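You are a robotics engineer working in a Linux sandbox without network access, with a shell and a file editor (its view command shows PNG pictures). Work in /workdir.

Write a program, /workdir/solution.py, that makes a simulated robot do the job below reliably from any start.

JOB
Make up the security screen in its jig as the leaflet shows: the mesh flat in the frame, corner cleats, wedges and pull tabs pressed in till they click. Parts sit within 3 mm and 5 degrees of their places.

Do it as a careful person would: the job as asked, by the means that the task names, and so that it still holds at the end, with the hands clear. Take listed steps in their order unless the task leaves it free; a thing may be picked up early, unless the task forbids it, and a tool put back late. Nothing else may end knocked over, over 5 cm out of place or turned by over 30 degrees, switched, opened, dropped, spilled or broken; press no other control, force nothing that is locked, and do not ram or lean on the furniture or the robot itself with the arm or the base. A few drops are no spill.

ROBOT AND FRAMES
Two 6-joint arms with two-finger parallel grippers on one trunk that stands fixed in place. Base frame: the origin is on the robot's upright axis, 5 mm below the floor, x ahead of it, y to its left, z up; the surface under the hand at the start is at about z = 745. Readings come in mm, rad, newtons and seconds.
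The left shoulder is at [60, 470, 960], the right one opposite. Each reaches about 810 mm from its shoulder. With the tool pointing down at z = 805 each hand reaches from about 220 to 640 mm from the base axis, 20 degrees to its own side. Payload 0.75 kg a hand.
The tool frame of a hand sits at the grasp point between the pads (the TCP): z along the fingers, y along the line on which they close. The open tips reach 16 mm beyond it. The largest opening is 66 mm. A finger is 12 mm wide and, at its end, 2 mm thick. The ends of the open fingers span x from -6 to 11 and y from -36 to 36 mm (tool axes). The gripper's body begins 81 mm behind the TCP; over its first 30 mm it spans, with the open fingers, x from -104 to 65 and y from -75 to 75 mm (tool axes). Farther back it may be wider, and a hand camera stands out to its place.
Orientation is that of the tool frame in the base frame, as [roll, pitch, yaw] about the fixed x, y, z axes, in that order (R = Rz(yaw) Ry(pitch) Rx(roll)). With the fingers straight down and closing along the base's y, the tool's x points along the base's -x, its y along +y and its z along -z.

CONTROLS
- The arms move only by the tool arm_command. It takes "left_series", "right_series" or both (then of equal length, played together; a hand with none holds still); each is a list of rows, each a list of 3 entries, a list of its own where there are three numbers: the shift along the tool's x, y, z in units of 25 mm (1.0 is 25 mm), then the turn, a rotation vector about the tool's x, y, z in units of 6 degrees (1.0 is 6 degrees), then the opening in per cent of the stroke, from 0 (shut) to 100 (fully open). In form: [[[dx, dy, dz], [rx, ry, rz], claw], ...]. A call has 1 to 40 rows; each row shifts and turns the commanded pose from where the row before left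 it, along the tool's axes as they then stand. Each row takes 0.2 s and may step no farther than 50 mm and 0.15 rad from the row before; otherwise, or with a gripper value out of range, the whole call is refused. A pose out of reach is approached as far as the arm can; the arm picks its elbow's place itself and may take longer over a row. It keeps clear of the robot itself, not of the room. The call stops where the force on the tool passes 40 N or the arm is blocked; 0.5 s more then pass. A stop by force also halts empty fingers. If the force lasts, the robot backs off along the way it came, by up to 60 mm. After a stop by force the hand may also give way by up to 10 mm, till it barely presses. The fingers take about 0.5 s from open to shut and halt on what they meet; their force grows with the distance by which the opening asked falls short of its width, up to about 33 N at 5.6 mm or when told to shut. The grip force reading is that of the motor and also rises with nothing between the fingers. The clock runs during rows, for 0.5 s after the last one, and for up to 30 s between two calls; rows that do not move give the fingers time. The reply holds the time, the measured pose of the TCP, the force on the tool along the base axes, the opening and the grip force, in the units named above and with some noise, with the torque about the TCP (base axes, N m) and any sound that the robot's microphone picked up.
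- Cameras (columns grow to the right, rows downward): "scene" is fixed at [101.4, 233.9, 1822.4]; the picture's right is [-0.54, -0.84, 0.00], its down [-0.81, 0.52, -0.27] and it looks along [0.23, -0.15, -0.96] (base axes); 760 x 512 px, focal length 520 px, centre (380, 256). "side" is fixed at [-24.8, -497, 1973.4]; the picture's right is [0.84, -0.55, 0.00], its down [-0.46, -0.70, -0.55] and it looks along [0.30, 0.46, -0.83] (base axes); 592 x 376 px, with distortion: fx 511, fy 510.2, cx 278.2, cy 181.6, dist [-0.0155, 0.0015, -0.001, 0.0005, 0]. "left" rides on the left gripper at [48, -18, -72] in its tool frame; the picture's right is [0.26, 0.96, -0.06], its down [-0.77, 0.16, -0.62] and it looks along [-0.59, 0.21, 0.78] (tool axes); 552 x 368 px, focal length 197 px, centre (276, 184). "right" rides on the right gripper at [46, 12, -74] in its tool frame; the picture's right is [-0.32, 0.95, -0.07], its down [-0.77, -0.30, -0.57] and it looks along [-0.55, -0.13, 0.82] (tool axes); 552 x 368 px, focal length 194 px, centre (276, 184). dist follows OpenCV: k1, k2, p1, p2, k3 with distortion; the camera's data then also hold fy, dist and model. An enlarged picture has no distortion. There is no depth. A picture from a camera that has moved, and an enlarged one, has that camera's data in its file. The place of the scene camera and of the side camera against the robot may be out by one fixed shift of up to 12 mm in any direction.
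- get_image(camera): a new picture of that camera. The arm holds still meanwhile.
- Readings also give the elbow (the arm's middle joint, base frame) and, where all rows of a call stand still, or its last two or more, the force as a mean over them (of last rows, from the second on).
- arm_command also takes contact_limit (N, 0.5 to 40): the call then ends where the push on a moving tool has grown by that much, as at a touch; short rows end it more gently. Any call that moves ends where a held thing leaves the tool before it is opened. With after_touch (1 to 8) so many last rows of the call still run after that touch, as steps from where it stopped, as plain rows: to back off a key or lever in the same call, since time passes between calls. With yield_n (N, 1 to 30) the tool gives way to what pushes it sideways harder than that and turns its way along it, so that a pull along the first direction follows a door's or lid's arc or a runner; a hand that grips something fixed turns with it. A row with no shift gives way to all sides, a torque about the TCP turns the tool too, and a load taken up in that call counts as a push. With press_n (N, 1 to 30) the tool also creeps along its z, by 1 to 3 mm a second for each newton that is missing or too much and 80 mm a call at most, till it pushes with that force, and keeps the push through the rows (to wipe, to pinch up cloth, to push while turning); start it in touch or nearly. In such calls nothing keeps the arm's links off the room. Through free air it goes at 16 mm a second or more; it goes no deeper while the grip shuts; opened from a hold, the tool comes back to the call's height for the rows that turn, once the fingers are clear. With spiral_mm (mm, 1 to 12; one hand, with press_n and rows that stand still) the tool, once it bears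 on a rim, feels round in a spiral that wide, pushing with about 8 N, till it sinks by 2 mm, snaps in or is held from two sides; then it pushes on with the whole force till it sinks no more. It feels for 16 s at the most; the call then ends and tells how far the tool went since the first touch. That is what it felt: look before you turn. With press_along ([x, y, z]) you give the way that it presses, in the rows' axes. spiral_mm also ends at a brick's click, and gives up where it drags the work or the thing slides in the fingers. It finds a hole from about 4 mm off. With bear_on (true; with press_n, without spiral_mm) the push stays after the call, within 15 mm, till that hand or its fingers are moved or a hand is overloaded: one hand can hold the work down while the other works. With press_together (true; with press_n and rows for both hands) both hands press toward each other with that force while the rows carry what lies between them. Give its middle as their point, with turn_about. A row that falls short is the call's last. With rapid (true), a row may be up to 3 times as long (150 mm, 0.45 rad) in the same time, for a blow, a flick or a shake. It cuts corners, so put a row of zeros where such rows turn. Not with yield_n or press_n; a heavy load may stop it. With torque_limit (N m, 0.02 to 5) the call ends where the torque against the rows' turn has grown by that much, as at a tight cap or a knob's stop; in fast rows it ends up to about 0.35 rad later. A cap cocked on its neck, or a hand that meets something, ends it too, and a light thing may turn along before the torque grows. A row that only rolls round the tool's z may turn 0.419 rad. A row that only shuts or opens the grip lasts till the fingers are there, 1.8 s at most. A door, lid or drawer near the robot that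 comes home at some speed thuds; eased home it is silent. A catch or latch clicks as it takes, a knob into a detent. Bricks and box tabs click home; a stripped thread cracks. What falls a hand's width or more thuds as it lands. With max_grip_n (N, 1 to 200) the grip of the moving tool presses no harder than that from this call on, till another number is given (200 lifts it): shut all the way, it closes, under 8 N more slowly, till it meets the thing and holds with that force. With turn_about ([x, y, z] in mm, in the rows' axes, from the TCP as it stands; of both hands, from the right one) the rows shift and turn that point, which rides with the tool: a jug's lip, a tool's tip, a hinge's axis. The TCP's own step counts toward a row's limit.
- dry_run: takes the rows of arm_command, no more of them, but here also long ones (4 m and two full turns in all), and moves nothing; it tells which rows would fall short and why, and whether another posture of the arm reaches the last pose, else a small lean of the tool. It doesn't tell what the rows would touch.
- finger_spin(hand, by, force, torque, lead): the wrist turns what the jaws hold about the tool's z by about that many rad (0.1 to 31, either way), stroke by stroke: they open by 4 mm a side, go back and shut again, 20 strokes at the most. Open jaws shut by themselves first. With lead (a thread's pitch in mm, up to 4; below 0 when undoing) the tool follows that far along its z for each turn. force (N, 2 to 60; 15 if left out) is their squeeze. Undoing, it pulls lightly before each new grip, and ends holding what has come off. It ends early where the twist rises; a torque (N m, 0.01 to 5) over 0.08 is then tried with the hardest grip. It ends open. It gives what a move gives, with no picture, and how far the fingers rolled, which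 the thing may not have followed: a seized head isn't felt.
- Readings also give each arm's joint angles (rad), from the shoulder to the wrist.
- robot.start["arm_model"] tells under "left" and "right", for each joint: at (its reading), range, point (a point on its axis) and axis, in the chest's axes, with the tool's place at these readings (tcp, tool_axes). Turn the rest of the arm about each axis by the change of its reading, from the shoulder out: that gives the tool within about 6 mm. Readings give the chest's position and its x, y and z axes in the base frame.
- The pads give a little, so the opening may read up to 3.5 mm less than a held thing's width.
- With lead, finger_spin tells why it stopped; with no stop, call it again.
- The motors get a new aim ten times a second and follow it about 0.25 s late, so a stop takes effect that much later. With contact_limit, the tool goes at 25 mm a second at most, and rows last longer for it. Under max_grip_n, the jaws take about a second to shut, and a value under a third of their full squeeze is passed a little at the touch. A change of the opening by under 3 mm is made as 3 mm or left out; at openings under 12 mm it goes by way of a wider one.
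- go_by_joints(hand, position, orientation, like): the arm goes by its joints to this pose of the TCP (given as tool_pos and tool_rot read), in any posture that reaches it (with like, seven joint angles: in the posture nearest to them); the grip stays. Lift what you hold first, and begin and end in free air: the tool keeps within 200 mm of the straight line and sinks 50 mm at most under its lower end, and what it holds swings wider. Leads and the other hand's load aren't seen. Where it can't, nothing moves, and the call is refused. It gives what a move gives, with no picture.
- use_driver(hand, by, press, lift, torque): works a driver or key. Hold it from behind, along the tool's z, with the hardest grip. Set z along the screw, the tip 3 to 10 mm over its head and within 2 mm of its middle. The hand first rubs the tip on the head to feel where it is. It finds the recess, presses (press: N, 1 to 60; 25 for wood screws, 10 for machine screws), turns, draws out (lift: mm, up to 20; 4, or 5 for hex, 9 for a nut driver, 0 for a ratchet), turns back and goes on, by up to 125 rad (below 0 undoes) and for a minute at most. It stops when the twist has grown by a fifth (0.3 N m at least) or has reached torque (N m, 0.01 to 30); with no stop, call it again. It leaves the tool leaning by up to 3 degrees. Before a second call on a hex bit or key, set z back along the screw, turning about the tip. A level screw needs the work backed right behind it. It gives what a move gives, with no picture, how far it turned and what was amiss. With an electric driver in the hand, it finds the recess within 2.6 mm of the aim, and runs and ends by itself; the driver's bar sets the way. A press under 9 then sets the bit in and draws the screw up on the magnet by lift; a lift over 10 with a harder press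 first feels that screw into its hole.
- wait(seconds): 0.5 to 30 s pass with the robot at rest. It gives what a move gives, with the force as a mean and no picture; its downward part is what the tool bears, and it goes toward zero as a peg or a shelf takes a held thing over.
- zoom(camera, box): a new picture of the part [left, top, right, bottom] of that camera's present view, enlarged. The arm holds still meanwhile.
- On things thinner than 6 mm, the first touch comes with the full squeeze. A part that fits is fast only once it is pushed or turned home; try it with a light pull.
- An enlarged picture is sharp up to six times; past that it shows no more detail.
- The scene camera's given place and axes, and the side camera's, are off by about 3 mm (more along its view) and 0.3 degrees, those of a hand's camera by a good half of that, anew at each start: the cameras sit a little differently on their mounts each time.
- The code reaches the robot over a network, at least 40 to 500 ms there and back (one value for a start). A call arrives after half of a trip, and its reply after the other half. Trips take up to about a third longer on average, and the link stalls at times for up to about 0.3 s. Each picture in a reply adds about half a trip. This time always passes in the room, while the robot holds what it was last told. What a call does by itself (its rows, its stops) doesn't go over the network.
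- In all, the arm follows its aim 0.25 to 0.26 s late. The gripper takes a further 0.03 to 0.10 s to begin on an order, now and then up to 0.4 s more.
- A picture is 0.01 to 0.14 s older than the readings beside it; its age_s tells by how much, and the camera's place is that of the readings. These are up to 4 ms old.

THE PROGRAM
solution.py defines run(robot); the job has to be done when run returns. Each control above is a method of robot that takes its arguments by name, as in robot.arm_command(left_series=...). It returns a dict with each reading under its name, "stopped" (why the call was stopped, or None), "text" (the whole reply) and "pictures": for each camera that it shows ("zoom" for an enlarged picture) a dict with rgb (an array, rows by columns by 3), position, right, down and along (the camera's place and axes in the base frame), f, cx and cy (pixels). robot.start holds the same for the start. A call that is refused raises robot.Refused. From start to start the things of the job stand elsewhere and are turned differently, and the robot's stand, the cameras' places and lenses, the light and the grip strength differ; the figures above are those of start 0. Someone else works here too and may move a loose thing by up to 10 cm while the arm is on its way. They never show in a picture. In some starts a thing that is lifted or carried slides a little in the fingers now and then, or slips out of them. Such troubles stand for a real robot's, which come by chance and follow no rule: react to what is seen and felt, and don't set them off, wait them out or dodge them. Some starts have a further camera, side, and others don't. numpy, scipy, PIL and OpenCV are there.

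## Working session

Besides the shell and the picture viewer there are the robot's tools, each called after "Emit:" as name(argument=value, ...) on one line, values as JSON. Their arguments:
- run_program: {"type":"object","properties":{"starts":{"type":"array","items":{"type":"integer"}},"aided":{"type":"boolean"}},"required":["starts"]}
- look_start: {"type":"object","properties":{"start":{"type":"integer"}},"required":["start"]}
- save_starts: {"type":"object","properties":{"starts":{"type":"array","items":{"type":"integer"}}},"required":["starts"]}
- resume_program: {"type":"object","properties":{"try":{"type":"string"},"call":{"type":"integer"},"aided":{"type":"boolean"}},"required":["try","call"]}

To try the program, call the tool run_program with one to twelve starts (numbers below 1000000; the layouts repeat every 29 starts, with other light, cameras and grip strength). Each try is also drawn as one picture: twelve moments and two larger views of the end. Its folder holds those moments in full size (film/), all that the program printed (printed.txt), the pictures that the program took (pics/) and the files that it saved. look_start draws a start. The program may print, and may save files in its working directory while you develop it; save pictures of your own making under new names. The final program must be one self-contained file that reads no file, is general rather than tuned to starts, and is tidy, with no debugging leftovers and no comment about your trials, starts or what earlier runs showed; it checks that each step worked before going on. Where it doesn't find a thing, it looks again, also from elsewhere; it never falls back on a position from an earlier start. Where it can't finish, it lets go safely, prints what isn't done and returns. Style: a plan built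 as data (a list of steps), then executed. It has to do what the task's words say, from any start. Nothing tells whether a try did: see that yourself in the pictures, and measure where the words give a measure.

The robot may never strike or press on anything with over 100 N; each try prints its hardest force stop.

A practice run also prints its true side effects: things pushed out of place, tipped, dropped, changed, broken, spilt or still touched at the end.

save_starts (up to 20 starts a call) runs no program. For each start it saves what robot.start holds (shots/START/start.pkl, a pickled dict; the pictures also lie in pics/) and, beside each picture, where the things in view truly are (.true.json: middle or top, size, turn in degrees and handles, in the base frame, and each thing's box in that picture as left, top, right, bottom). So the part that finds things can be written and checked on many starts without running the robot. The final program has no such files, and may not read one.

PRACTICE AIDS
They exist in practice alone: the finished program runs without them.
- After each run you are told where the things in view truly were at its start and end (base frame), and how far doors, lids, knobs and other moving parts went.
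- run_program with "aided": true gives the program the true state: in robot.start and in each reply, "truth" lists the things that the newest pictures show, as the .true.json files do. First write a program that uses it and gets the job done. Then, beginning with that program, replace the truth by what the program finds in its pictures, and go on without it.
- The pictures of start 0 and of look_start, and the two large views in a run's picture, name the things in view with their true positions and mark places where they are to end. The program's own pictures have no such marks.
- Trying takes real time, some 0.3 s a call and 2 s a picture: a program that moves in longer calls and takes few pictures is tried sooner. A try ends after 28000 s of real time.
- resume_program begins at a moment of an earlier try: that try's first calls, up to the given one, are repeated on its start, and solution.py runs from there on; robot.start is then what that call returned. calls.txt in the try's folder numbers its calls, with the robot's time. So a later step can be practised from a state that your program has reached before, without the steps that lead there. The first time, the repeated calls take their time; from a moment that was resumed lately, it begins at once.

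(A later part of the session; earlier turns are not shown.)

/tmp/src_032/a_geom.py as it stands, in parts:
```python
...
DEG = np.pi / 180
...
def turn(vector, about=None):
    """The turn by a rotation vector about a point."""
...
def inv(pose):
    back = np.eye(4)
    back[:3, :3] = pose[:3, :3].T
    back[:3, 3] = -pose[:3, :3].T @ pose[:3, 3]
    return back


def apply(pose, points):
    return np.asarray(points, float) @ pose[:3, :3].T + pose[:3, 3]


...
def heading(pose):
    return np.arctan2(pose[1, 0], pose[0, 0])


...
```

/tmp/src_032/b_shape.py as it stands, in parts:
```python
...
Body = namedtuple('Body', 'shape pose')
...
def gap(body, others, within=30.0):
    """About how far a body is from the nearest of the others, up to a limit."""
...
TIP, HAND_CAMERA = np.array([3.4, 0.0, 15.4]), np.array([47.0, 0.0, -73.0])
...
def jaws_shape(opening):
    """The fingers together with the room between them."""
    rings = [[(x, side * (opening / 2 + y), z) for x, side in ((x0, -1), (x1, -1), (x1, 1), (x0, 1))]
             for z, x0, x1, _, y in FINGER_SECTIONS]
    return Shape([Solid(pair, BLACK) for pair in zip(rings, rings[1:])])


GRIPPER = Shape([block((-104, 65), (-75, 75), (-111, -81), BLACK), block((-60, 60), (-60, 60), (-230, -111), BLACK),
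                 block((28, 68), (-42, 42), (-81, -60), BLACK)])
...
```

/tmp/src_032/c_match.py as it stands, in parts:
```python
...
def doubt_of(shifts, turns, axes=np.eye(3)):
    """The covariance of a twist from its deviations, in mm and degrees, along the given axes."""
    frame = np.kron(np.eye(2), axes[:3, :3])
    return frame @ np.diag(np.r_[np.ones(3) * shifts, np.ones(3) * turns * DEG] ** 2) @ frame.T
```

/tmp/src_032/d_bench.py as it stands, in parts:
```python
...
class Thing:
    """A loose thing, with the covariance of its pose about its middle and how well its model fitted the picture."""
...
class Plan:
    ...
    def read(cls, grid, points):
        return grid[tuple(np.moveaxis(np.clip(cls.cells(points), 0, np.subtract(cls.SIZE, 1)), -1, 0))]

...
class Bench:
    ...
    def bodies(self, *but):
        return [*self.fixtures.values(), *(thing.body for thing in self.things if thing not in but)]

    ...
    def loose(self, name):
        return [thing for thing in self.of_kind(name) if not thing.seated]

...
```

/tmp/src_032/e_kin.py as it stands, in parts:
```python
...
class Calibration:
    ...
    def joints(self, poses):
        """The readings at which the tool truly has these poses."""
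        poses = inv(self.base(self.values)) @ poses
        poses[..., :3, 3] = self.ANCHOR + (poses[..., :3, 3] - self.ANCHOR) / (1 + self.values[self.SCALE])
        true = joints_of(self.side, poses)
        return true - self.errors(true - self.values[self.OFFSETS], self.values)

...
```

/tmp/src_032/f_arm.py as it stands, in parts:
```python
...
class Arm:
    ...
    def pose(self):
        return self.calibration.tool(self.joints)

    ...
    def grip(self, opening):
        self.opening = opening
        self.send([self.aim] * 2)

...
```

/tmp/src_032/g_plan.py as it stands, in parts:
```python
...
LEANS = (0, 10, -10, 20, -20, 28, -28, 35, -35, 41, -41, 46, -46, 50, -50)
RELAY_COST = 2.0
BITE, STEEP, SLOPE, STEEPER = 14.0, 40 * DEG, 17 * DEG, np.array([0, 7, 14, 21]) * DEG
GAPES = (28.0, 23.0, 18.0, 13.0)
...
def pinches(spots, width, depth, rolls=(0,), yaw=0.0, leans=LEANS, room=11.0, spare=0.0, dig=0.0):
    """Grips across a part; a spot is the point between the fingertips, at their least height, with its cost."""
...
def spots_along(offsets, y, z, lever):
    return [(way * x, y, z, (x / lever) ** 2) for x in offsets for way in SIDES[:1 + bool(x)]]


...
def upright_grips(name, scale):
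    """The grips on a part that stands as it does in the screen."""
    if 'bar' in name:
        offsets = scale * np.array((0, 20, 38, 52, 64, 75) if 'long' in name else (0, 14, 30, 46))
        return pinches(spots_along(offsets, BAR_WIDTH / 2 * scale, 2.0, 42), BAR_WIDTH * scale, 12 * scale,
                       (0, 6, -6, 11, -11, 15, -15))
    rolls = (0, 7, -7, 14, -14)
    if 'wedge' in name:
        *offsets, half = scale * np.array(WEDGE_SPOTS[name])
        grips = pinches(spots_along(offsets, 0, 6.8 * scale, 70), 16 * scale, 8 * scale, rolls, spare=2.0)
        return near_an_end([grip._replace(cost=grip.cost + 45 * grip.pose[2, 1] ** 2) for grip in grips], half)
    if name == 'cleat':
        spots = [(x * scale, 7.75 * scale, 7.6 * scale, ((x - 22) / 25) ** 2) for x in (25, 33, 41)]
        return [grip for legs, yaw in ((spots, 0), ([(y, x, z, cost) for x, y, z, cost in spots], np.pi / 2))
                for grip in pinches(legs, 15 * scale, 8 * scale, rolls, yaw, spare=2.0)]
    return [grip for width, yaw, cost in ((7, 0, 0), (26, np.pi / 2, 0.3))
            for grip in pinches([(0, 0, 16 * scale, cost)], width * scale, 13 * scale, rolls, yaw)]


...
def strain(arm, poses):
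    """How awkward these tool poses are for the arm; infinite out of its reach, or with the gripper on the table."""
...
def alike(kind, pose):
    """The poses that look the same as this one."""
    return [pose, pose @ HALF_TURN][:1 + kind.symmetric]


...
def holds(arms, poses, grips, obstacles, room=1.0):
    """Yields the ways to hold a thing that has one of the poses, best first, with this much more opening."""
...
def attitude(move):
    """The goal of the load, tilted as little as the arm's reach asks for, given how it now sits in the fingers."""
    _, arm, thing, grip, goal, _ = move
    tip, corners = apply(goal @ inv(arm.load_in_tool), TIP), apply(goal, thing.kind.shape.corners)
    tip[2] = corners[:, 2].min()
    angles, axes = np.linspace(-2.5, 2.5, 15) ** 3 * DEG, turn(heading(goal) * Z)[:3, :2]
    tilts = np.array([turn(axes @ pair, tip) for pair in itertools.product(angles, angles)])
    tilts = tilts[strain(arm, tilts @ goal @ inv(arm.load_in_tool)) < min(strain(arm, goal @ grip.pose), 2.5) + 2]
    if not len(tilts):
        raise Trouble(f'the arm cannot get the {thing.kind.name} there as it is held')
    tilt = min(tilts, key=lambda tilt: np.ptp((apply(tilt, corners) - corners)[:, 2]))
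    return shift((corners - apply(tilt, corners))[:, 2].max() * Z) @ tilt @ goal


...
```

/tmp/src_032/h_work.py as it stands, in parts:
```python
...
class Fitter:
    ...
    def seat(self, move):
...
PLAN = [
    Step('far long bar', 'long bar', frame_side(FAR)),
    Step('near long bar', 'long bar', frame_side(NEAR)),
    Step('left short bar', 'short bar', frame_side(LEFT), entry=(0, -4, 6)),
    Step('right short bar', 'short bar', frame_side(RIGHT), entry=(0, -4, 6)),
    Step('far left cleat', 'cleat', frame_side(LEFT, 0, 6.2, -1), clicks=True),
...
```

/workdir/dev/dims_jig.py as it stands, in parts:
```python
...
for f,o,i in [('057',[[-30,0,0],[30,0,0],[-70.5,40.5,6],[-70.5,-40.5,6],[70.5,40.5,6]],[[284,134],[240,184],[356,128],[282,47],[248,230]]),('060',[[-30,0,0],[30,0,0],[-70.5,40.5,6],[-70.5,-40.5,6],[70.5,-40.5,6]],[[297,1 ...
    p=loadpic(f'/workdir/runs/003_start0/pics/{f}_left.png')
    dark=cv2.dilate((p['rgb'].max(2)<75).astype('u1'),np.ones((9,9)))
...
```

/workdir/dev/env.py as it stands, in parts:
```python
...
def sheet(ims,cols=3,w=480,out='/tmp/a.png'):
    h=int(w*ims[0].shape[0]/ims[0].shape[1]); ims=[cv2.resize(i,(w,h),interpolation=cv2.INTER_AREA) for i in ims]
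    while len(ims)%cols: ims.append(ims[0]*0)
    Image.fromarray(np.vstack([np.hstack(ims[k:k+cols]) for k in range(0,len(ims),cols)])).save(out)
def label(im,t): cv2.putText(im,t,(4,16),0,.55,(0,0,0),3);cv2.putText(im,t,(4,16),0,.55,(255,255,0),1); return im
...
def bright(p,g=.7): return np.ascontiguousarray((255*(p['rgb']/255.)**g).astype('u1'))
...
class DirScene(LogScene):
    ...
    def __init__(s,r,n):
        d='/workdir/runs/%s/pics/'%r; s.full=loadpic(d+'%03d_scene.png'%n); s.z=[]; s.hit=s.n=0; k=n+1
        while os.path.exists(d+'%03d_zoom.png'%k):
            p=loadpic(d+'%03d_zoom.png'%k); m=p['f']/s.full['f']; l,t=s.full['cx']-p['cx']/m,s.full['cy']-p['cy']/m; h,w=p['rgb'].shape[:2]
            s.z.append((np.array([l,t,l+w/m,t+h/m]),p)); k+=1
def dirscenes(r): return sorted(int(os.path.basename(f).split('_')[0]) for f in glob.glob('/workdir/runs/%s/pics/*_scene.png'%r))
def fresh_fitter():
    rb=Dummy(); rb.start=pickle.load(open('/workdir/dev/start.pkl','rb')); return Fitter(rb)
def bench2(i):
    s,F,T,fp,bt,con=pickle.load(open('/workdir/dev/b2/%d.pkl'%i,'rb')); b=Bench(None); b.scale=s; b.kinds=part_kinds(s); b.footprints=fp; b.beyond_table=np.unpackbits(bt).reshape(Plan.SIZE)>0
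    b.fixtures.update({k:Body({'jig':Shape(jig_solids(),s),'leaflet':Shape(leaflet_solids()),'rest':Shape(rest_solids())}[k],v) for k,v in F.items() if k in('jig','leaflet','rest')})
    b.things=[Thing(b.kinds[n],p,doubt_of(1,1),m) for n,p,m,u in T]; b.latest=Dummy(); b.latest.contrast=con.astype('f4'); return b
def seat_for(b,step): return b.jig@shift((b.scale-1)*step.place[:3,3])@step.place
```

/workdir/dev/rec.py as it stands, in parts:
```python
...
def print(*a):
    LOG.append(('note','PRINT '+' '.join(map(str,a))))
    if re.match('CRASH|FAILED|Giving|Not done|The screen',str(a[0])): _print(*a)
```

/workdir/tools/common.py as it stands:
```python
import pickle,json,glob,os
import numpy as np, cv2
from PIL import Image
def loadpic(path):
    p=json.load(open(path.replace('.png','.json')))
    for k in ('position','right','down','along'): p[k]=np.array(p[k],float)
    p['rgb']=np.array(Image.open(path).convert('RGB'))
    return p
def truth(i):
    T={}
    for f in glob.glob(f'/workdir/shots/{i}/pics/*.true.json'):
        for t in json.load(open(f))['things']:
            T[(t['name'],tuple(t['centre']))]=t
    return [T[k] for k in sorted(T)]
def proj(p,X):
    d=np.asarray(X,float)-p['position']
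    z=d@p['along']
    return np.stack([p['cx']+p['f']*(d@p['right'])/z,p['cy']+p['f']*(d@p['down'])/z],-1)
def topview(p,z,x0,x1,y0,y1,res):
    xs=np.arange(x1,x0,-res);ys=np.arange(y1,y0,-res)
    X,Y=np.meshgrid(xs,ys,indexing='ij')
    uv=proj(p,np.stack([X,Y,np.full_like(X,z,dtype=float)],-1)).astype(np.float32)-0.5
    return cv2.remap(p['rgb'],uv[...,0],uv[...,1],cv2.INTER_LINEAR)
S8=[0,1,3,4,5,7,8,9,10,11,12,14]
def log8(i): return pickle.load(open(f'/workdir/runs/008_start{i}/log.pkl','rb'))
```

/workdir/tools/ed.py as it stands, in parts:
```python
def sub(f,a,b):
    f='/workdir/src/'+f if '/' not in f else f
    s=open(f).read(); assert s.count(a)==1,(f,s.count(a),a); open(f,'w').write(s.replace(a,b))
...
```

```bash
cd /workdir && cat src/b_shape.py
```

```text
# ---------------------------------------------------------------- solid models

# A solid is a convex body through rings of equally many points; its edges may be rounded.
Solid = namedtuple('Solid', 'rings colour rounding', defaults=(0.0,))
Body = namedtuple('Body', 'shape pose')

GREY, YELLOW, BROWN, GREEN = (120, 120, 118), (215, 180, 105), (190, 140, 80), (48, 92, 60)
WHITE, DARK, BLACK = (225, 222, 210), (58, 58, 56), (44, 44, 44)


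def block(xs, ys, zs, colour, rounding=0.0, top=None, foot=None):
    """A box; top and foot give the width and height of a chamfer there."""
    (x0, x1), (y0, y1), (z0, z1) = sorted(xs), sorted(ys), zs
    levels = [(z0, foot[0]), (z0 + foot[1], 0)] if foot else [(z0, 0)]
    levels += [(z1 - top[1], 0), (z1, top[0])] if top else [(z1, 0)]
    return Solid([[(x0 + d, y0 + d, z), (x1 - d, y0 + d, z), (x1 - d, y1 - d, z), (x0 + d, y1 - d, z)]
                  for z, d in levels], colour, rounding)


def faces_and_edges(rings):
    """The planes of a convex solid, and its edges with the normals of the two faces beside each."""
    count, sides = rings.shape[:2]
    following = np.roll(rings, -1, 1)
    walls = np.cross(following[1:] - rings[:-1], rings[1:] - following[:-1]).reshape(-1, 3)
    lids = [np.cross(ring[1] - ring[0], ring[2] - ring[0]) for ring in (rings[0], rings[-1])]
    anchors = np.vstack([rings[:-1].reshape(-1, 3), rings[0, 0], rings[-1, 0]])
    normals = unit(np.vstack([walls, lids]))
    normals *= np.sign(((anchors - rings.mean((0, 1))) * normals).sum(1))[:, None]
    edges = []
    for level, i in itertools.product(range(count), range(sides)):
        below = (level - 1) * sides + i if level else -2
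        above = level * sides + i if level < count - 1 else -1
        edges.append((rings[level, i], following[level, i], normals[below], normals[above]))
        if level < count - 1:
            beside = level * sides + (i - 1) % sides
            edges.append((rings[level, i], rings[level + 1, i], normals[beside], normals[above]))
    return np.c_[normals, (normals * anchors).sum(1)], edges


class Shape:
    """A union of solids, with points sampled along their edges."""
    SPACING = 1.2

    def __init__(self, solids, scale=1.0):
        planes, rows, corners = [], [], []
        for solid in solids:
            rings = np.array(solid.rings, float) * scale
            faces, edges = faces_and_edges(rings)
            planes.append(faces)
            corners.append(rings.reshape(-1, 3))
            for a, b, first, second in edges:
                count = max(1, round(np.linalg.norm(b - a) / self.SPACING))
                points = a + np.outer((np.arange(count) + 0.5) / count, b - a)
                rows.append(np.c_[points, np.tile(np.r_[unit(b - a), first, second, solid.rounding], (count, 1))])
        most = max(len(faces) for faces in planes)
        planes = np.array([faces[np.arange(most) % len(faces)] for faces in planes])
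        self.normals, self.offsets = planes[..., :3], planes[..., 3]
        self.colours = np.array([solid.colour for solid in solids], float)
        self.lows, self.highs = (np.array([pick(c, axis=0) for c in corners]) for pick in (np.min, np.max))
        self.corners = np.vstack(corners)
        self.low, self.high = self.corners.min(0), self.corners.max(0)
        self.middle = (self.low + self.high) / 2
        self.radius = np.linalg.norm(self.high - self.low) / 2
        rows = np.vstack(rows)
        self.points, self.tangents, self.first, self.second = np.split(rows[:, :12], 4, axis=1)
        self.rounding = rows[:, 12]
        self.rank = np.arange(len(rows)) * 0.6180339887 % 1
        self.probes = np.vstack([self.corners, self.points[self.rank < 0.2]])

    def distance(self, points, within=30.0):
        """About how far the points lie outside the shape, up to a limit; below zero inside."""
        result = np.full(len(points), within)
        near = np.flatnonzero(((points > self.low - within) & (points < self.high + within)).all(1))
        if len(near):
            heights = (points[near] @ self.normals.reshape(-1, 3).T).reshape(-1, *self.offsets.shape)
            result[near] = np.minimum((heights - self.offsets).max(2).min(1), within)
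        return result

    def cast(self, eye, rays):
        """For the rays that hit the shape: their numbers, lengths, and the normals and colours they meet."""
        rays = np.where(np.abs(rays) < 1e-9, 1e-9, rays)

        def passes(low, high, directions):
            a, b = (low - eye) / directions, (high - eye) / directions
            return np.maximum(np.minimum(a, b).max(-1), 0) <= np.maximum(a, b).min(-1)

        near = np.flatnonzero(passes(self.low, self.high, rays))
        ray, solid = np.nonzero(passes(self.lows, self.highs, rays[near, None]))
        ray = near[ray]
        rate = np.einsum('nkj,nj->nk', self.normals[solid], rays[ray])
        rate = np.where(np.abs(rate) < 1e-12, 1e-12, rate)
        crossing = (self.offsets - self.normals @ eye)[solid] / rate
        entries = np.where(rate < 0, crossing, -np.inf)
        length = entries.max(1)
        hits = np.flatnonzero((length > 0) & (length < np.where(rate > 0, crossing, np.inf).min(1)))
        hits = hits[np.argsort(length[hits])]
        hits = hits[np.unique(ray[hits], return_index=True)[1]]
        return ray[hits], length[hits], self.normals[solid[hits], entries[hits].argmax(1)], self.colours[solid[hits]]


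def gap(body, others, within=30.0):
    """About how far a body is from the nearest of the others, up to a limit."""
    least = within
    for other in others:
        motion = inv(other.pose) @ body.pose
        spacing = np.linalg.norm(apply(motion, body.shape.middle) - other.shape.middle)
        if spacing < body.shape.radius + other.shape.radius + within:
            least = min(least, other.shape.distance(apply(motion, body.shape.probes), within).min(),
                        body.shape.distance(apply(inv(motion), other.shape.probes), within).min())
    return least


SIDES = (1, -1)
QUARTERS = tuple(itertools.product(SIDES, SIDES))
FRAME_LONG, FRAME_SHORT = 120.0, 90.0
BAR_WIDTH, BAR_HEIGHT, BAR_FLOOR, BAR_LEDGE = 36.0, 14.0, 6.0, 11.4
PLATE, STOP_HEIGHT, REST_HEIGHT, BOARD_FLOOR = 12.0, 6.8, 26.5, 9.0
MESH_LONG, MESH_SHORT, WIRE_PITCH = 90.0, 60.0, 60 / 23


def jig_solids():
    """Origin in the middle of the plate's top, x along the long bars."""
    solids = [block((-140, 140), (-110, 110), (-PLATE, 0), YELLOW, 1.5)]
    stops = (((120.4, 134.4), (44.4, 104.4)), ((74.4, 122.4), (90.4, 104.4)), ((58, 83.6), (28, 53.6)))
    for (a, b), (xs, ys) in itertools.product(QUARTERS, stops):
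        solids.append(block(np.multiply(a, xs), np.multiply(b, ys), (0, STOP_HEIGHT), BROWN, top=(2, 3)))
    return solids


def bar_solids(half, pocket):
    """Origin under the middle of the outer wall, y inward."""
    steps = (0, 2.4, 14.8, 20.9, 27.3, 29.3, BAR_WIDTH)
    heights = (BAR_HEIGHT, BAR_FLOOR, BAR_HEIGHT, BAR_FLOOR, BAR_HEIGHT, BAR_LEDGE)
    solids = [Solid([[(end * (half - 0.35 - y), y, z) for y, z in ((a, 0), (b, 0), (b, h), (a, h))]
                     for end in SIDES], GREEN) for a, b, h in zip(steps, steps[1:], heights)]
    ribs = [block((end * 13.3, end * 19), (2.4, 14.8), (BAR_FLOOR, BAR_HEIGHT), GREEN) for end in SIDES]
    return solids + ribs * pocket


def cleat_solids():
    """Origin under the outer corner, the legs along x and y."""
    head, plug = ((0.3, 48.3), (0.3, 15.2)), ((2.7, 47.3), (2.7, 14.5))
    return ([block(*head[::way], (7.8, 15.6), WHITE, 1.0) for way in SIDES]
            + [block(*plug[::way], (0, 7.8), WHITE, foot=(1.2, 1.8)) for way in SIDES])


def wedge_solids(half, tongue):
    """Origin under the middle of the tongue, x along it."""
    return [block((-half, half), (-8, 8), (7, 15), DARK, 1.5),
            block((-tongue, tongue), (-3, 3), (0, 7), DARK, foot=(1.1, 1.4))]


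def tab_solids():
    """Origin under the middle of the plug, x along it."""
    return [block((-13, 13), (-5.8, 5.8), (0, 7.8), DARK, foot=(1.2, 1.8)),
            block((-16, 16), (-6.7, 6.7), (7.8, 12), DARK, 0.9),
            block((-13, 13), (-3.5, 3.5), (12, 28.6), DARK, 2.0)]


def mesh_solids():
    return [block((-MESH_LONG, MESH_LONG), (-MESH_SHORT, MESH_SHORT), (0, 2), DARK)]


def rest_solids():
    """The room that the rest takes up under the mesh, however it is turned."""
    rest = block((-51, 51), (-29, 29), (0, REST_HEIGHT - 3), BROWN)
    return [Solid(apply(turn(angle * DEG * Z), rest.rings), BROWN) for angle in (-30, 0, 30)]


def board_solids():
    """Origin under the middle of the wedge board, x along its four grooves."""
    walls = (-78, -66.3, -59.7, -24.3, -17.7, 17.7, 24.3, 59.7, 66.3, 78)
    return ([block((-70, 70), (-78, 78), (0, BOARD_FLOOR), YELLOW)]
            + [block((-70, 70), ys, (BOARD_FLOOR, 16), YELLOW) for ys in zip(walls[::2], walls[1::2])])


TIP, HAND_CAMERA = np.array([3.4, 0.0, 15.4]), np.array([47.0, 0.0, -73.0])
FINGER_SECTIONS = ((15.4, -1.3, 8.6, -0.1, 0.7), (-30, -16.3, 17.9, 3.6, 20.5), (-62, -30, 26, 5, 36))


@functools.lru_cache(maxsize=200)
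def finger_shape(opening, sections=FINGER_SECTIONS):
    """Both fingers in the tool frame."""
    solids = []
    for side in SIDES:
        rings = [[(x, side * (opening / 2 + y), z) for x, y in ((x0, y0), (x1, y0), (x1, y1), (x0, y1))]
                 for z, x0, x1, y0, y1 in sections]
        solids += [Solid(pair, BLACK) for pair in zip(rings, rings[1:])]
    return Shape(solids)


@functools.lru_cache(maxsize=200)
def jaws_shape(opening):
    """The fingers together with the room between them."""
    rings = [[(x, side * (opening / 2 + y), z) for x, side in ((x0, -1), (x1, -1), (x1, 1), (x0, 1))]
             for z, x0, x1, _, y in FINGER_SECTIONS]
    return Shape([Solid(pair, BLACK) for pair in zip(rings, rings[1:])])


GRIPPER = Shape([block((-104, 65), (-75, 75), (-111, -81), BLACK), block((-60, 60), (-60, 60), (-230, -111), BLACK),
                 block((28, 68), (-42, 42), (-81, -60), BLACK)])


def trunk_solids():
    """The robot's plinth, and the room that each arm keeps free round its own foot."""
    ring = [97 * turn(k * np.pi / 4 * Z)[:3, 0] for k in range(8)]
    feet = [Solid([shoulder + ring + z * Z for z in (-220, 40)], BLACK) for shoulder in SHOULDERS.values()]
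    return [block((-100, 160), (-590, 590), (740, 800), BLACK), *feet]


def leaflet_solids():
    """Origin under the middle of the lower edge; it leans back along y."""
    return [Solid([[(x, 0, 0), (x, 155, 270), (x, 220, 0)] for x in (-225, 225)], WHITE)]
```

```bash
cd /workdir && cat > /tmp/t2.py <<'E'
exec(open('/workdir/dev/env.py').read())
f=fresh_fitter()
for k in (7,18,19):
    b=bench2(k); st=PLAN[0]; kind=b.kinds[st.kind]; seat=seat_for(b,st)
    print(k,'seat',seat[:3,3],'leaflet',(inv(b.jig)@b.fixtures['leaflet'].pose)[:3,3], heading(b.fixtures['leaflet'].pose)/DEG)
    g=upright_grips(kind.name,b.scale); T=np.array([x.pose for x in g])
    names=list(b.fixtures)+[t.kind.name for t in b.things]; B=b.bodies()
    for arm in f.arms:
        s=strain(arm,seat@T); idx=np.argsort(s+[x.cost for x in g]); print(arm.side,(s<np.inf).sum())
        for i in idx[:6]:
            if s[i]==np.inf: break
            p=seat@T[i]; G=[(round(gap(Body(GRIPPER,p),[o],8.),1),n) for n,o in zip(names,B)]; J=[(round(gap(Body(jaws_shape(round(g[i].opening-4)),p),[o],8.),1),n) for n,o in zip(names,B)]
            print('  s %.1f c %.1f'%(s[i],g[i].cost),'tip',apply(T[i],TIP),'z',T[i][:3,2],'y',T[i][:3,1],min(G),min(J),arm.calibration.joints(p))
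E
python3 /tmp/t2.py
```

```text
7 seat [642.28 -45.39 754.78] leaflet [109.65 149.   -12.78] -94.81650621401711
left 0
right 78
  s 0.6 c 4.0 tip [-40.48  19.17   9.83] z [ 0.57 -0.21 -0.79] y [-0.   -0.97  0.26] (np.float64(-0.9), 'mesh') (np.float64(1.2), 'jig') [0.47 1.1  0.85 0.61 0.75 1.65]
  s 1.0 c 3.8 tip [-40.48  19.17   9.31] z [ 0.47 -0.23 -0.85] y [-0.   -0.97  0.26] (8.0, 'board') (np.float64(1.2), 'jig') [0.51 1.12 0.77 0.39 0.82 1.86]
  s 0.3 c 4.6 tip [-55.39  19.17   9.31] z [ 0.47 -0.23 -0.85] y [-0.   -0.97  0.26] (np.float64(6.7), 'mesh') (np.float64(-1.5), 'jig') [0.49 1.08 0.85 0.42 0.79 1.81]
  s 0.9 c 4.2 tip [-55.39  19.17   8.53] z [ 0.57 -0.16 -0.8 ] y [-0.   -0.98  0.19] (np.float64(-0.5), 'mesh') (np.float64(-1.7), 'jig') [0.44 1.11 0.82 0.62 0.84 1.67]
  s 0.2 c 4.8 tip [-55.39  19.17   9.83] z [ 0.57 -0.21 -0.79] y [-0.   -0.97  0.26] (np.float64(-1.4), 'mesh') (np.float64(-1.9), 'jig') [0.45 1.06 0.92 0.64 0.74 1.6 ]
  s 0.9 c 4.4 tip [-55.39  19.17   8.94] z [ 0.66 -0.14 -0.74] y [-0.   -0.98  0.19] (np.float64(-6.5), 'mesh') (np.float64(-2.2), 'jig') [0.41 1.11 0.87 0.8  0.82 1.5 ]
18 seat [622.08  -1.92 753.55] leaflet [ 76.21 194.88 -11.55] -78.96023234876863
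left 35
  s 0.5 c 5.3 tip [61.58 17.32  9.35] z [-0.57 -0.21 -0.79] y [ 0.    0.97 -0.26] (np.float64(7.7), 'short bar') (np.float64(-3.3), 'jig') [-0.52  1.09  0.87 -0.6   0.73 -1.68]
  s 1.2 c 4.5 tip [50.03 17.32  9.35] z [-0.57 -0.21 -0.79] y [ 0.    0.97 -0.26] (np.float64(7.3), 'short bar') (np.float64(-1.8), 'jig') [-0.54  1.12  0.81 -0.57  0.75 -1.72]
  s 0.9 c 5.0 tip [61.58 17.32  8.83] z [-0.47 -0.23 -0.85] y [ 0.    0.97 -0.26] (8.0, 'board') (np.float64(-3.5), 'jig') [-0.56  1.11  0.78 -0.38  0.8  -1.89]
  s 0.4 c 5.8 tip [72.16 17.32  8.83] z [-0.47 -0.23 -0.85] y [ 0.    0.97 -0.26] (8.0, 'board') (np.float64(-3.4), 'jig') [-0.55  1.08  0.84 -0.4   0.77 -1.86]
  s 0.2 c 6.1 tip [72.16 17.32  9.35] z [-0.57 -0.21 -0.79] y [ 0.    0.97 -0.26] (8.0, 'board') (np.float64(-3.1), 'jig') [-0.51  1.07  0.92 -0.63  0.71 -1.63]
  s 0.9 c 5.4 tip [72.16 17.32  8.17] z [-0.57 -0.16 -0.8 ] y [ 0.    0.98 -0.19] (8.0, 'board') (np.float64(-2.9), 'jig') [-0.5   1.11  0.82 -0.61  0.82 -1.7 ]
right 19
  s 1.2 c 5.3 tip [-61.58  17.32   9.35] z [ 0.57 -0.21 -0.79] y [-0.   -0.97  0.26] (np.float64(4.7), 'mesh') (np.float64(-2.5), 'jig') [0.5  1.12 0.81 0.62 0.79 1.62]
  s 0.8 c 5.8 tip [-72.16  17.32   8.83] z [ 0.47 -0.23 -0.85] y [-0.   -0.97  0.26] (8.0, 'board') (np.float64(-2.6), 'jig') [0.52 1.11 0.79 0.43 0.83 1.78]
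  s 0.6 c 6.1 tip [-72.16  17.32   9.35] z [ 0.57 -0.21 -0.79] y [-0.   -0.97  0.26] (np.float64(0.4), 'mesh') (np.float64(-2.9), 'jig') [0.49 1.1  0.86 0.64 0.78 1.58]
  s 2.0 c 5.0 tip [-61.58  17.32   8.83] z [ 0.47 -0.23 -0.85] y [-0.   -0.97  0.26] (8.0, 'board') (np.float64(-2.7), 'jig') [0.54 1.14 0.73 0.41 0.85 1.81]
  s 1.2 c 5.9 tip [-61.58  17.32   9.35] z [ 0.57 -0.21 -0.79] y [ 0.    0.97 -0.26] (8.0, 'board') (np.float64(-2.9), 'jig') [ 0.51  1.12  0.79  0.61  0.8  -1.5 ]
  s 0.9 c 6.3 tip [-72.16  17.32   8.83] z [ 0.47 -0.23 -0.85] y [ 0.    0.97 -0.26] (8.0, 'board') (np.float64(-2.9), 'jig') [ 0.53  1.11  0.77  0.41  0.84 -1.34]
19 seat [654.55 -37.75 753.34] leaflet [ 80.31 116.59 -11.34] -88.28745226950304
left 0
right 0
```

```bash
cd /workdir && cat > /tmp/e.py <<'E'
exec(open('/workdir/tools/ed.py').read())
sub('src/g_plan.py',"(0, 6, -6, 11, -11, 15, -15))","(0, 6, -6, 11, -11, 15, -15, -20, -25, -31))")
sub('src/g_plan.py',"angles, axes = np.linspace(-2.5, 2.5, 15) ** 3 * DEG, turn(heading(goal) * Z)[:3, :2]","angles, axes = np.r_[0, TILTS, -TILTS], turn(heading(goal) * Z)[:3, :2]")
sub('src/g_plan.py',"RELAY_COST = 2.0\n","TILTS = np.array([0.4, 1.2, 2.9, 5, 7.5, 10, 13, 16, 20, 24, 28, 33]) * DEG\nRELAY_COST = 2.0\n")
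E
cat tools/ed.py; python3 /tmp/e.py; cat > /tmp/t2.py <<'E'
exec(open('/workdir/dev/env.py').read())
f=fresh_fitter()
for k in (1,7,8,17,18,19):
  for st in (PLAN[0],PLAN[9]):
    b=bench2(k); kind=b.kinds[st.kind]; seat=seat_for(b,st)
    if st is PLAN[9]:
        b.things=[t for t in b.things if t.kind.name in('board','short wedge','tab')]
        for s in PLAN[:9]:
            t=Thing(b.kinds[s.kind],seat_for(b,s),doubt_of(1,1)); t.seated=True; b.things.append(t)
    g=upright_grips(kind.name,b.scale)
    H=list(itertools.islice(holds(f.arms,alike(kind,seat),g,b.bodies(*b.loose(st.kind)),-4.0),120))
    print(k,st.title,len(H))
    for h in H[:4]:
        T=h.grip.pose; print('   %s c %.1f g %.1f'%(h.arm.side,h.cost,h.grip.cost),'tip',apply(T,TIP).round(),'lean %.0f roll %.0f'%(np.arcsin(T[0,2])/DEG,np.arctan2(T[1,2],-T[2,2])/DEG),h.arm.calibration.joints(h.pose@T))
E
python3 /tmp/t2.py
```

```text
def sub(f,a,b):
    f='/workdir/src/'+f if '/' not in f else f
    s=open(f).read(); assert s.count(a)==1,(f,s.count(a),a); open(f,'w').write(s.replace(a,b))
def between(f,a,b,new):
    f='/workdir/src/'+f if '/' not in f else f
    s=open(f).read(); assert s.count(a)==1,(f,s.count(a),a); i=s.index(a); j=s.index(b,i+1) if b else len(s); open(f,'w').write(s[:i]+new+s[j:])
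1 far long bar 112
   left c 3.4 g 3.2 tip [36. 17.  8.] lean -35 roll -11 [-0.54  1.06  0.93 -0.6   0.72 -1.78]
   left c 3.5 g 3.0 tip [36. 17.  8.] lean -28 roll -11 [-0.57  1.09  0.82 -0.37  0.81 -1.99]
   left c 3.5 g 2.9 tip [19. 17.  9.] lean -41 roll -11 [-0.53  1.1   0.9  -0.76  0.7  -1.64]
   left c 3.5 g 2.3 tip [36. 17.  7.] lean -35 roll -6 [-0.52  1.12  0.8  -0.59  0.85 -1.84]
1 far long wedge 102
   left c 2.7 g 2.2 tip [52.  0. 12.] lean -41 roll 0 [-0.47  1.09  0.86 -0.77  0.92  1.4 ]
   left c 2.7 g 2.2 tip [-52.   0.  12.] lean 41 roll 0 [-0.47  1.09  0.86 -0.77  0.92  1.4 ]
   left c 2.8 g 1.8 tip [52.  0. 11.] lean -35 roll 0 [-0.49  1.11  0.76 -0.61  0.99  1.25]
   left c 2.8 g 1.8 tip [-52.   0.  11.] lean 35 roll 0 [-0.49  1.11  0.76 -0.61  0.99  1.25]
7 far long bar 65
   right c 4.7 g 4.2 tip [-21.  19.  11.] lean 35 roll -20 [0.52 1.09 0.88 0.59 0.65 1.64]
   right c 4.8 g 4.0 tip [-21.  19.  11.] lean 28 roll -20 [0.55 1.11 0.79 0.34 0.71 1.89]
   right c 4.8 g 4.6 tip [-40.  19.  11.] lean 28 roll -20 [0.52 1.05 0.9  0.38 0.67 1.82]
   right c 4.9 g 3.8 tip [-40.  19.   9.] lean 28 roll -15 [0.51 1.12 0.77 0.39 0.82 1.86]
7 far long wedge 48
   right c 4.6 g 3.8 tip [59.  0. 12.] lean -35 roll 7 [ 0.44  1.11  0.76  0.6   0.95 -1.4 ]
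   right c 4.6 g 3.8 tip [-59.   0.  12.] lean 35 roll -7 [ 0.44  1.11  0.76  0.6   0.95 -1.4 ]
   right c 4.8 g 4.2 tip [59.  0. 13.] lean -41 roll 7 [ 0.41  1.1   0.83  0.77  0.91 -1.55]
   right c 4.8 g 4.2 tip [-59.   0.  13.] lean 41 roll -7 [ 0.41  1.1   0.83  0.77  0.91 -1.55]
8 far long bar 89
   left c 3.7 g 3.3 tip [40. 19.  8.] lean -35 roll -11 [-0.48  1.08  0.89 -0.6   0.77 -1.74]
   left c 3.9 g 3.1 tip [40. 19.  8.] lean -28 roll -11 [-0.51  1.11  0.78 -0.39  0.85 -1.94]
   left c 3.9 g 3.8 tip [40. 19.  9.] lean -28 roll -15 [-0.53  1.06  0.89 -0.37  0.73 -1.91]
   left c 4.1 g 3.1 tip [21. 19.  9.] lean -28 roll -15 [-0.55  1.11  0.77 -0.34  0.78 -1.98]
8 far long wedge 86
   left c 3.1 g 2.4 tip [57.  0. 12.] lean -41 roll 0 [-0.41  1.11  0.81 -0.76  0.98  1.42]
   left c 3.1 g 2.4 tip [-57.   0.  12.] lean 41 roll 0 [-0.41  1.11  0.81 -0.76  0.98  1.42]
   left c 3.3 g 2.8 tip [57.  0. 13.] lean -46 roll 0 [-0.39  1.1   0.88 -0.9   0.95  1.55]
   left c 3.3 g 2.8 tip [-57.   0.  13.] lean 46 roll 0 [-0.39  1.1   0.88 -0.9   0.95  1.55]
17 far long bar 120
   right c 3.6 g 3.3 tip [-40.  19.   8.] lean 35 roll -11 [0.55 1.06 0.92 0.61 0.75 1.73]
   right c 3.6 g 2.7 tip [-40.  19.   7.] lean 41 roll -6 [0.51 1.11 0.87 0.78 0.83 1.64]
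   right c 3.6 g 3.1 tip [-40.  19.   8.] lean 28 roll -11 [0.59 1.09 0.82 0.39 0.83 1.94]
   right c 3.6 g 3.4 tip [-21.  19.  10.] lean 35 roll -15 [0.59 1.07 0.91 0.57 0.67 1.75]
17 far long wedge 120
   right c 2.8 g 2.4 tip [-58.   0.  12.] lean 41 roll 0 [ 0.48  1.09  0.85  0.77  0.96 -1.43]
   right c 2.8 g 2.4 tip [58.  0. 12.] lean -41 roll 0 [ 0.48  1.09  0.85  0.77  0.96 -1.43]
   right c 2.8 g 1.9 tip [-58.   0.  12.] lean 35 roll 0 [ 0.51  1.11  0.76  0.61  1.02 -1.29]
   right c 2.8 g 1.9 tip [58.  0. 12.] lean -35 roll 0 [ 0.51  1.11  0.76  0.61  1.02 -1.29]
18 far long bar 57
   left c 5.5 g 4.7 tip [37. 17. 11.] lean -35 roll -20 [-0.58  1.11  0.85 -0.56  0.63 -1.7 ]
   left c 5.6 g 5.3 tip [37. 17. 12.] lean -28 roll -25 [-0.63  1.07  0.89 -0.27  0.57 -1.93]
   right c 5.7 g 5.3 tip [-37.  17.  12.] lean 28 roll -25 [0.61 1.08 0.88 0.35 0.6  1.81]
   left c 5.8 g 5.0 tip [19. 17. 12.] lean -35 roll -25 [-0.61  1.11  0.86 -0.52  0.53 -1.71]
18 far long wedge 32
   left c 7.3 g 6.8 tip [-53.   0.  11.] lean 35 roll 14 [-0.55  1.09  0.83 -0.57  0.77  1.39]
   left c 7.3 g 6.8 tip [53.  0. 11.] lean -35 roll -14 [-0.55  1.09  0.83 -0.57  0.77  1.39]
   left c 7.6 g 7.2 tip [-53.   0.  12.] lean 41 roll 14 [-0.52  1.08  0.89 -0.77  0.73  1.59]
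   left c 7.6 g 7.2 tip [53.  0. 12.] lean -41 roll -14 [-0.52  1.08  0.89 -0.77  0.73  1.59]
19 far long bar 16
   right c 6.5 g 5.8 tip [-19.  17.  13.] lean 28 roll -31 [0.57 1.1  0.86 0.34 0.51 1.74]
   right c 6.5 g 6.1 tip [-36.  17.  12.] lean 20 roll -31 [0.59 1.08 0.86 0.05 0.56 2.01]
   right c 6.5 g 6.3 tip [-36.  17.  13.] lean 28 roll -31 [0.54 1.06 0.94 0.4  0.48 1.66]
   right c 6.5 g 5.3 tip [-36.  17.  12.] lean 28 roll -25 [0.53 1.12 0.79 0.38 0.66 1.73]
19 far long wedge 0
```

```bash
cd /workdir && cat > /tmp/e.py <<'E'
exec(open('/workdir/tools/ed.py').read())
sub('src/g_plan.py',"grips = pinches(spots_along(offsets, 0, 6.8 * scale, 70), 16 * scale, 8 * scale, rolls, spare=2.0)",
 "grips = pinches(spots_along(offsets, 0, 6.8 * scale, 70), 16 * scale, 8 * scale, (*rolls, 20, -20, 25, -25), spare=2.0)")
E
python3 /tmp/e.py; python3 /tmp/t2.py | tail -15; for k in 20 21 23; do echo == $k; uniq -c runs/032_start$k/printed.txt | cut -c1-150; wc -l runs/032_start$k/calls.txt; ls runs/032_start$k/film | tr '\n' ' '; done; grep -n -i "stop" runs/032_start20/calls.txt | cut -c1-220 | head -20; sed -n 300,303p runs/032_start20/calls.txt | cut -c1-300
```

```text
18 far long wedge 120
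   left c 7.3 g 6.8 tip [-53.   0.  11.] lean 35 roll 14 [-0.55  1.09  0.83 -0.57  0.77  1.39]
   left c 7.3 g 6.8 tip [53.  0. 11.] lean -35 roll -14 [-0.55  1.09  0.83 -0.57  0.77  1.39]
   left c 7.6 g 7.2 tip [-53.   0.  12.] lean 41 roll 14 [-0.52  1.08  0.89 -0.77  0.73  1.59]
   left c 7.6 g 7.2 tip [53.  0. 12.] lean -41 roll -14 [-0.52  1.08  0.89 -0.77  0.73  1.59]
19 far long bar 16
   right c 6.5 g 5.8 tip [-19.  17.  13.] lean 28 roll -31 [0.57 1.1  0.86 0.34 0.51 1.74]
   right c 6.5 g 6.1 tip [-36.  17.  12.] lean 20 roll -31 [0.59 1.08 0.86 0.05 0.56 2.01]
   right c 6.5 g 6.3 tip [-36.  17.  13.] lean 28 roll -31 [0.54 1.06 0.94 0.4  0.48 1.66]
   right c 6.5 g 5.3 tip [-36.  17.  12.] lean 28 roll -25 [0.53 1.12 0.79 0.38 0.66 1.73]
19 far long wedge 80
   right c 10.8 g 10.0 tip [-52.   0.  11.] lean 28 roll -20 [ 0.5   1.11  0.77  0.4   0.78 -1.39]
   right c 10.8 g 10.0 tip [52.  0. 11.] lean -28 roll 20 [ 0.5   1.11  0.77  0.4   0.78 -1.39]
   right c 11.0 g 10.4 tip [52.  0. 12.] lean -35 roll 20 [ 0.47  1.1   0.83  0.63  0.74 -1.6 ]
   right c 11.0 g 10.4 tip [-52.   0.  12.] lean 35 roll -20 [ 0.47  1.1   0.83  0.63  0.74 -1.6 ]
== 20
      5 mesh: the mesh does not drop into its recess
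      1 near long wedge: the long wedge is not where it was put
      1 right short wedge: the short wedge was missed by the fingers
      1 right short wedge: the short wedge does not go in
      3 left short wedge: no short wedge is to be found
      1 left short wedge: the short wedge was missed by the fingers
      1 left short wedge: no short wedge is to be found
      1 Giving up: it has not worked after many attempts.
      1 Not done: left short wedge, left pull tab, right pull tab
2038 runs/032_start20/calls.txt
00_0s.png 01_99s.png 02_259s.png 03_635s.png 04_968s.png 05_1405s.png 06_1969s.png 07_2294s.png 08_2728s.png 09_3132s.png 10_3621s.png 11_4127s.png == 21
      1 right short bar: the short bar slipped out of the fingers
     19 right pull tab: no hand can take the tab as it lies
      1 right pull tab: the tab was missed by the fingers
      8 right pull tab: no hand can take the tab as it lies
      1 Giving up: it has not worked after many attempts.
      1 Not done: right pull tab
1074 runs/032_start21/calls.txt
00_0s.png 01_159s.png 02_542s.png 03_943s.png 04_1485s.png 05_1767s.png 06_1846s.png 07_1964s.png 08_2083s.png 09_2180s.png 10_2239s.png 11_2297s.png == 23
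      1 far long bar: the long bar slipped out of the fingers
      1 mesh: the mesh slipped out of the fingers
      5 mesh: no hand can take the mesh as it lies
      1 mesh: the mesh slipped out of the fingers
     21 mesh: no hand can take the mesh as it lies
      1 Giving up: it has not worked after many attempts.
      1 Not done: mesh, far long wedge, near long wedge, right short wedge, left short wedge, left pull tab, right pull tab
707 runs/032_start23/calls.txt
00_0s.png 01_70s.png 02_182s.png 03_325s.png 04_534s.png 05_663s.png 06_852s.png 07_946s.png 08_1009s.png 09_1056s.png 10_1120s.png 11_1167s.png 300 540.6 s arm_command
301 540.8 s get_image
302 542.5 s arm_command
303 543.5 s arm_command
```

```bash
cd /workdir && cat > /tmp/t3.py <<'E'
exec(open('/workdir/dev/env.py').read())
r='032_start20'; print(dirscenes(r))
import os
F=sorted(glob.glob('/workdir/runs/%s/pics/*.png'%r),key=lambda f:int(os.path.basename(f).split('_')[0]))
print(' '.join(os.path.basename(f).replace('_scene.png','S').replace('_zoom.png','z').replace('_left.png','l').replace('_right.png','r') for f in F[120:330]))
E
python3 /tmp/t3.py
```

```text
[0, 7, 9, 111, 160, 210, 277, 332, 368, 407, 448, 624, 744, 854, 971, 1086, 1149, 1221, 1550, 1568, 1621, 1631, 1784, 1855, 1907, 1959, 2010, 2052]
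368S 371r 373r 377r 379r 383r 387r 395r 398r 400r 407S 410l 412l 417l 419l 428l 432l 438l 448S 451r 454r 462r 466r 473r 477z 480r 495z 498r 510z 513r 531z 534r 551z 554r 569z 572r 587z 590r 607z 610r 624S 625z 626z 627z 628z 629z 630z 631z 632z 635r 644z 647r 659z 662r 671z 675r 685z 688r 700z 704r 713z 716r 727z 730r 744S 745z 748r 757z 760r 772z 775r 784z 787r 798z 801r 812z 816r 824z 827r 837z 840r 854S 855z 858r 869z 872r 885z 888r 901z 904r 913z 916r 927z 930r 938z 941r 954z 957r 971S 972z 975r 988z 991r 1004z 1007r 1017z 1020r 1030z 1033r 1042z 1045r 1055z 1058r 1067z 1070r 1086S 1087z 1090r 1100z 1103r 1119z 1122r 1132z 1135r 1148z 1149S 1152r 1154r 1158r 1160r 1166r 1170r 1199r 1206r 1209r 1211r 1221S 1224r 1228r 1232r 1235r 1239r 1262r 1269r 1272r 1274r 1281r 1283r 1292r 1295r 1306r 1310r 1313r 1317r 1319r 1321r 1325r 1329r 1331r 1346r 1353r 1356r 1358r 1366r 1369r 1378r 1381r 1389r 1392r 1394r 1401r 1403r 1406r 1411r 1427r 1434r 1437r 1439r 1447r 1450r 1459r 1462r 1471r 1474r 1477r 1481r 1483r 1485r 1489r 1491r 1515r 1522r 1525r 1527r 1535r 1538r 1546r 1550S 1551z 1552z 1553z 1554z 1557r 1568S 1569z 1572r 1575r 1580r 1582r 1586r
```

```bash
cd /workdir && cat > /tmp/t3.py <<'E'
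exec(open('/workdir/dev/env.py').read())
r='032_start20'; d='/workdir/runs/%s/pics/'%r
ims=[label(bright(loadpic(d+'%03d_zoom.png'%n)),str(n)) for n in (477,495,531,607,671,772,927,1058,1132)]
sheet(ims,3,520)
E
python3 /tmp/t3.py
```

```text
Traceback (most recent call last):
  File "/tmp/t3.py", line 3, in <module>
    ims=[label(bright(loadpic(d+'%03d_zoom.png'%n)),str(n)) for n in (477,495,531,607,671,772,927,1058,1132)]
                      ~~~~~~~^^^^^^^^^^^^^^^^^^^^^
  File "/workdir/tools/common.py", line 5, in loadpic
    p=json.load(open(path.replace('.png','.json')))
                ~~~~^^^^^^^^^^^^^^^^^^^^^^^^^^^^^^
FileNotFoundError: [Errno 2] No such file or directory: '/workdir/runs/032_start20/pics/1058_zoom.json'
```

View /tmp/a.png

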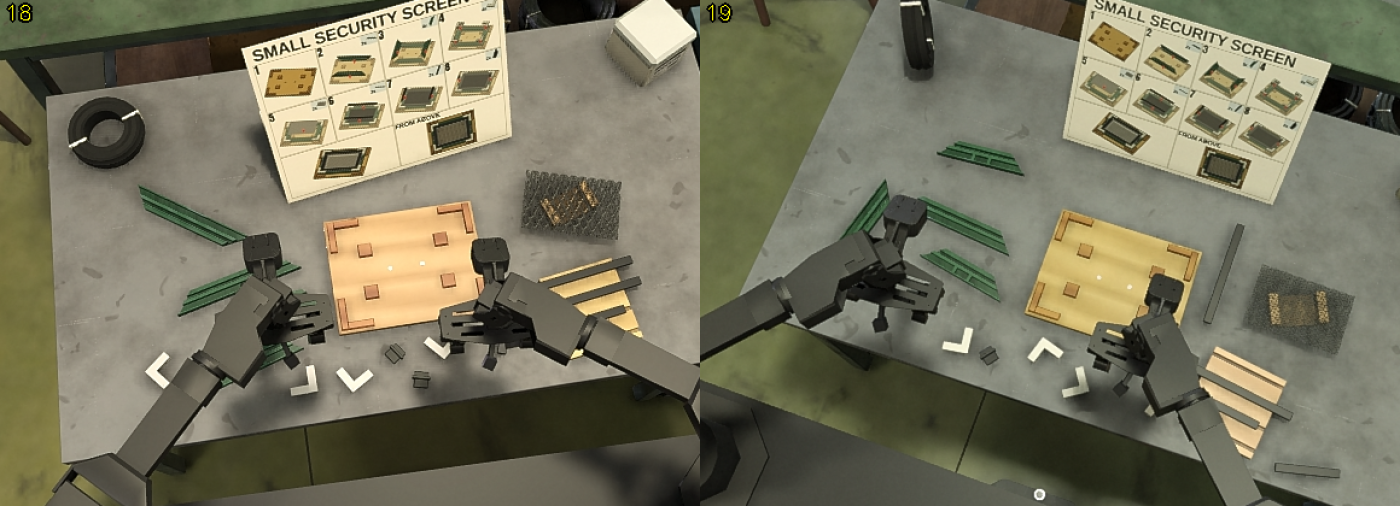

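```bash
cd /workdir && sed -i 's/927,1058,1132/927,1132,1148/' /tmp/t3.py && python3 /tmp/t3.py && sed -n '/^def match_weave/,$p' src/c_match.py
```

```text
def match_weave(view, body):
    """The pose of a level wire mesh near the body's, and the share of it in which the period of its wires shows."""
    (shape, pose), fine, size = body, 6, 2560
    pitch, marks = WIRE_PITCH * shape.high[0] / MESH_LONG, np.arange(-65, 65, 1 / fine)
    grid, wave = np.dstack(np.meshgrid(pitch * marks, pitch * marks, 1.0, indexing='ij')), np.exp(2j * np.pi * marks)
    halves, crossings = shape.high[:2] / pitch, marks[::fine]

    def grain():
        tones = np.log(sample(view.rgb, view.project(apply(pose, grid))[0]) + 20)
        return tones - cv2.GaussianBlur(tones, (0, 0), 4)

    def ripple(axis, middles=marks, breadth=3.3):
        """From 0 to 1, how clearly the wires that run along the axis show: along it, in strips with these middles."""
        strips = np.exp(-0.5 * ((marks - np.c_[middles]) / breadth) ** 2) / (2.5 * breadth * fine)
        energy = (np.abs(np.tensordot(grain(), strips * wave, (1 - axis, 1))) ** 2).sum(1)
        return energy / (energy + 0.022 ** 2)

    layers = (np.pad(np.float32(layer), (0, size - len(marks))) for layer in np.moveaxis(grain(), 2, 0))
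    power = np.fft.fftshift(sum((cv2.dft(layer, flags=cv2.DFT_COMPLEX_OUTPUT) ** 2).sum(2) for layer in layers))
    yaws = np.linspace(-45, 135, 9000, endpoint=False) * DEG
    rings = size / fine * np.linspace(0.97, 1.02, 25)[:, None, None] * np.c_[np.sin(yaws), np.cos(yaws)]
    ring = sample(power, size / 2 + rings).max(0).reshape(2, -1).sum(0)
    pose = pose @ turn(yaws[gaussian_filter1d(ring, 8).argmax()] * Z)
    # The middle of the mesh is at a crossing of two wires; the ends of the wires tell at which.
    pose = pose @ shift(*(np.angle(-ripple(axis).sum(1) @ wave) * pitch / (2 * np.pi) for axis in (0, 1)), 0)
    woven, window = np.minimum(ripple(0), ripple(1).T), [2 * round(fine * half) + 1 for half in halves]
    shares = np.array([cv2.blur(woven, window[::-way])[::fine, ::fine] for way in SIDES])
    crosswise, *crossing = np.unravel_index(shares.argmax(), shares.shape)
    pose, near = pose @ shift(*(pitch * crossings[crossing]), 0) @ turn(crosswise * np.pi / 2 * Z), np.arange(-2, 3)
    ends = [(np.abs(marks - np.c_[near]) < halves[axis]) @ ripple(axis, [0], 0.4 * halves[1 - axis]) for axis in (0, 1)]
    return pose @ shift(*(pitch * near[sums.argmax()] for sums in ends), 0), shares.max()


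def doubt_of(shifts, turns, axes=np.eye(3)):
    """The covariance of a twist from its deviations, in mm and degrees, along the given axes."""
    frame = np.kron(np.eye(2), axes[:3, :3])
    return frame @ np.diag(np.r_[np.ones(3) * shifts, np.ones(3) * turns * DEG] ** 2) @ frame.T
```

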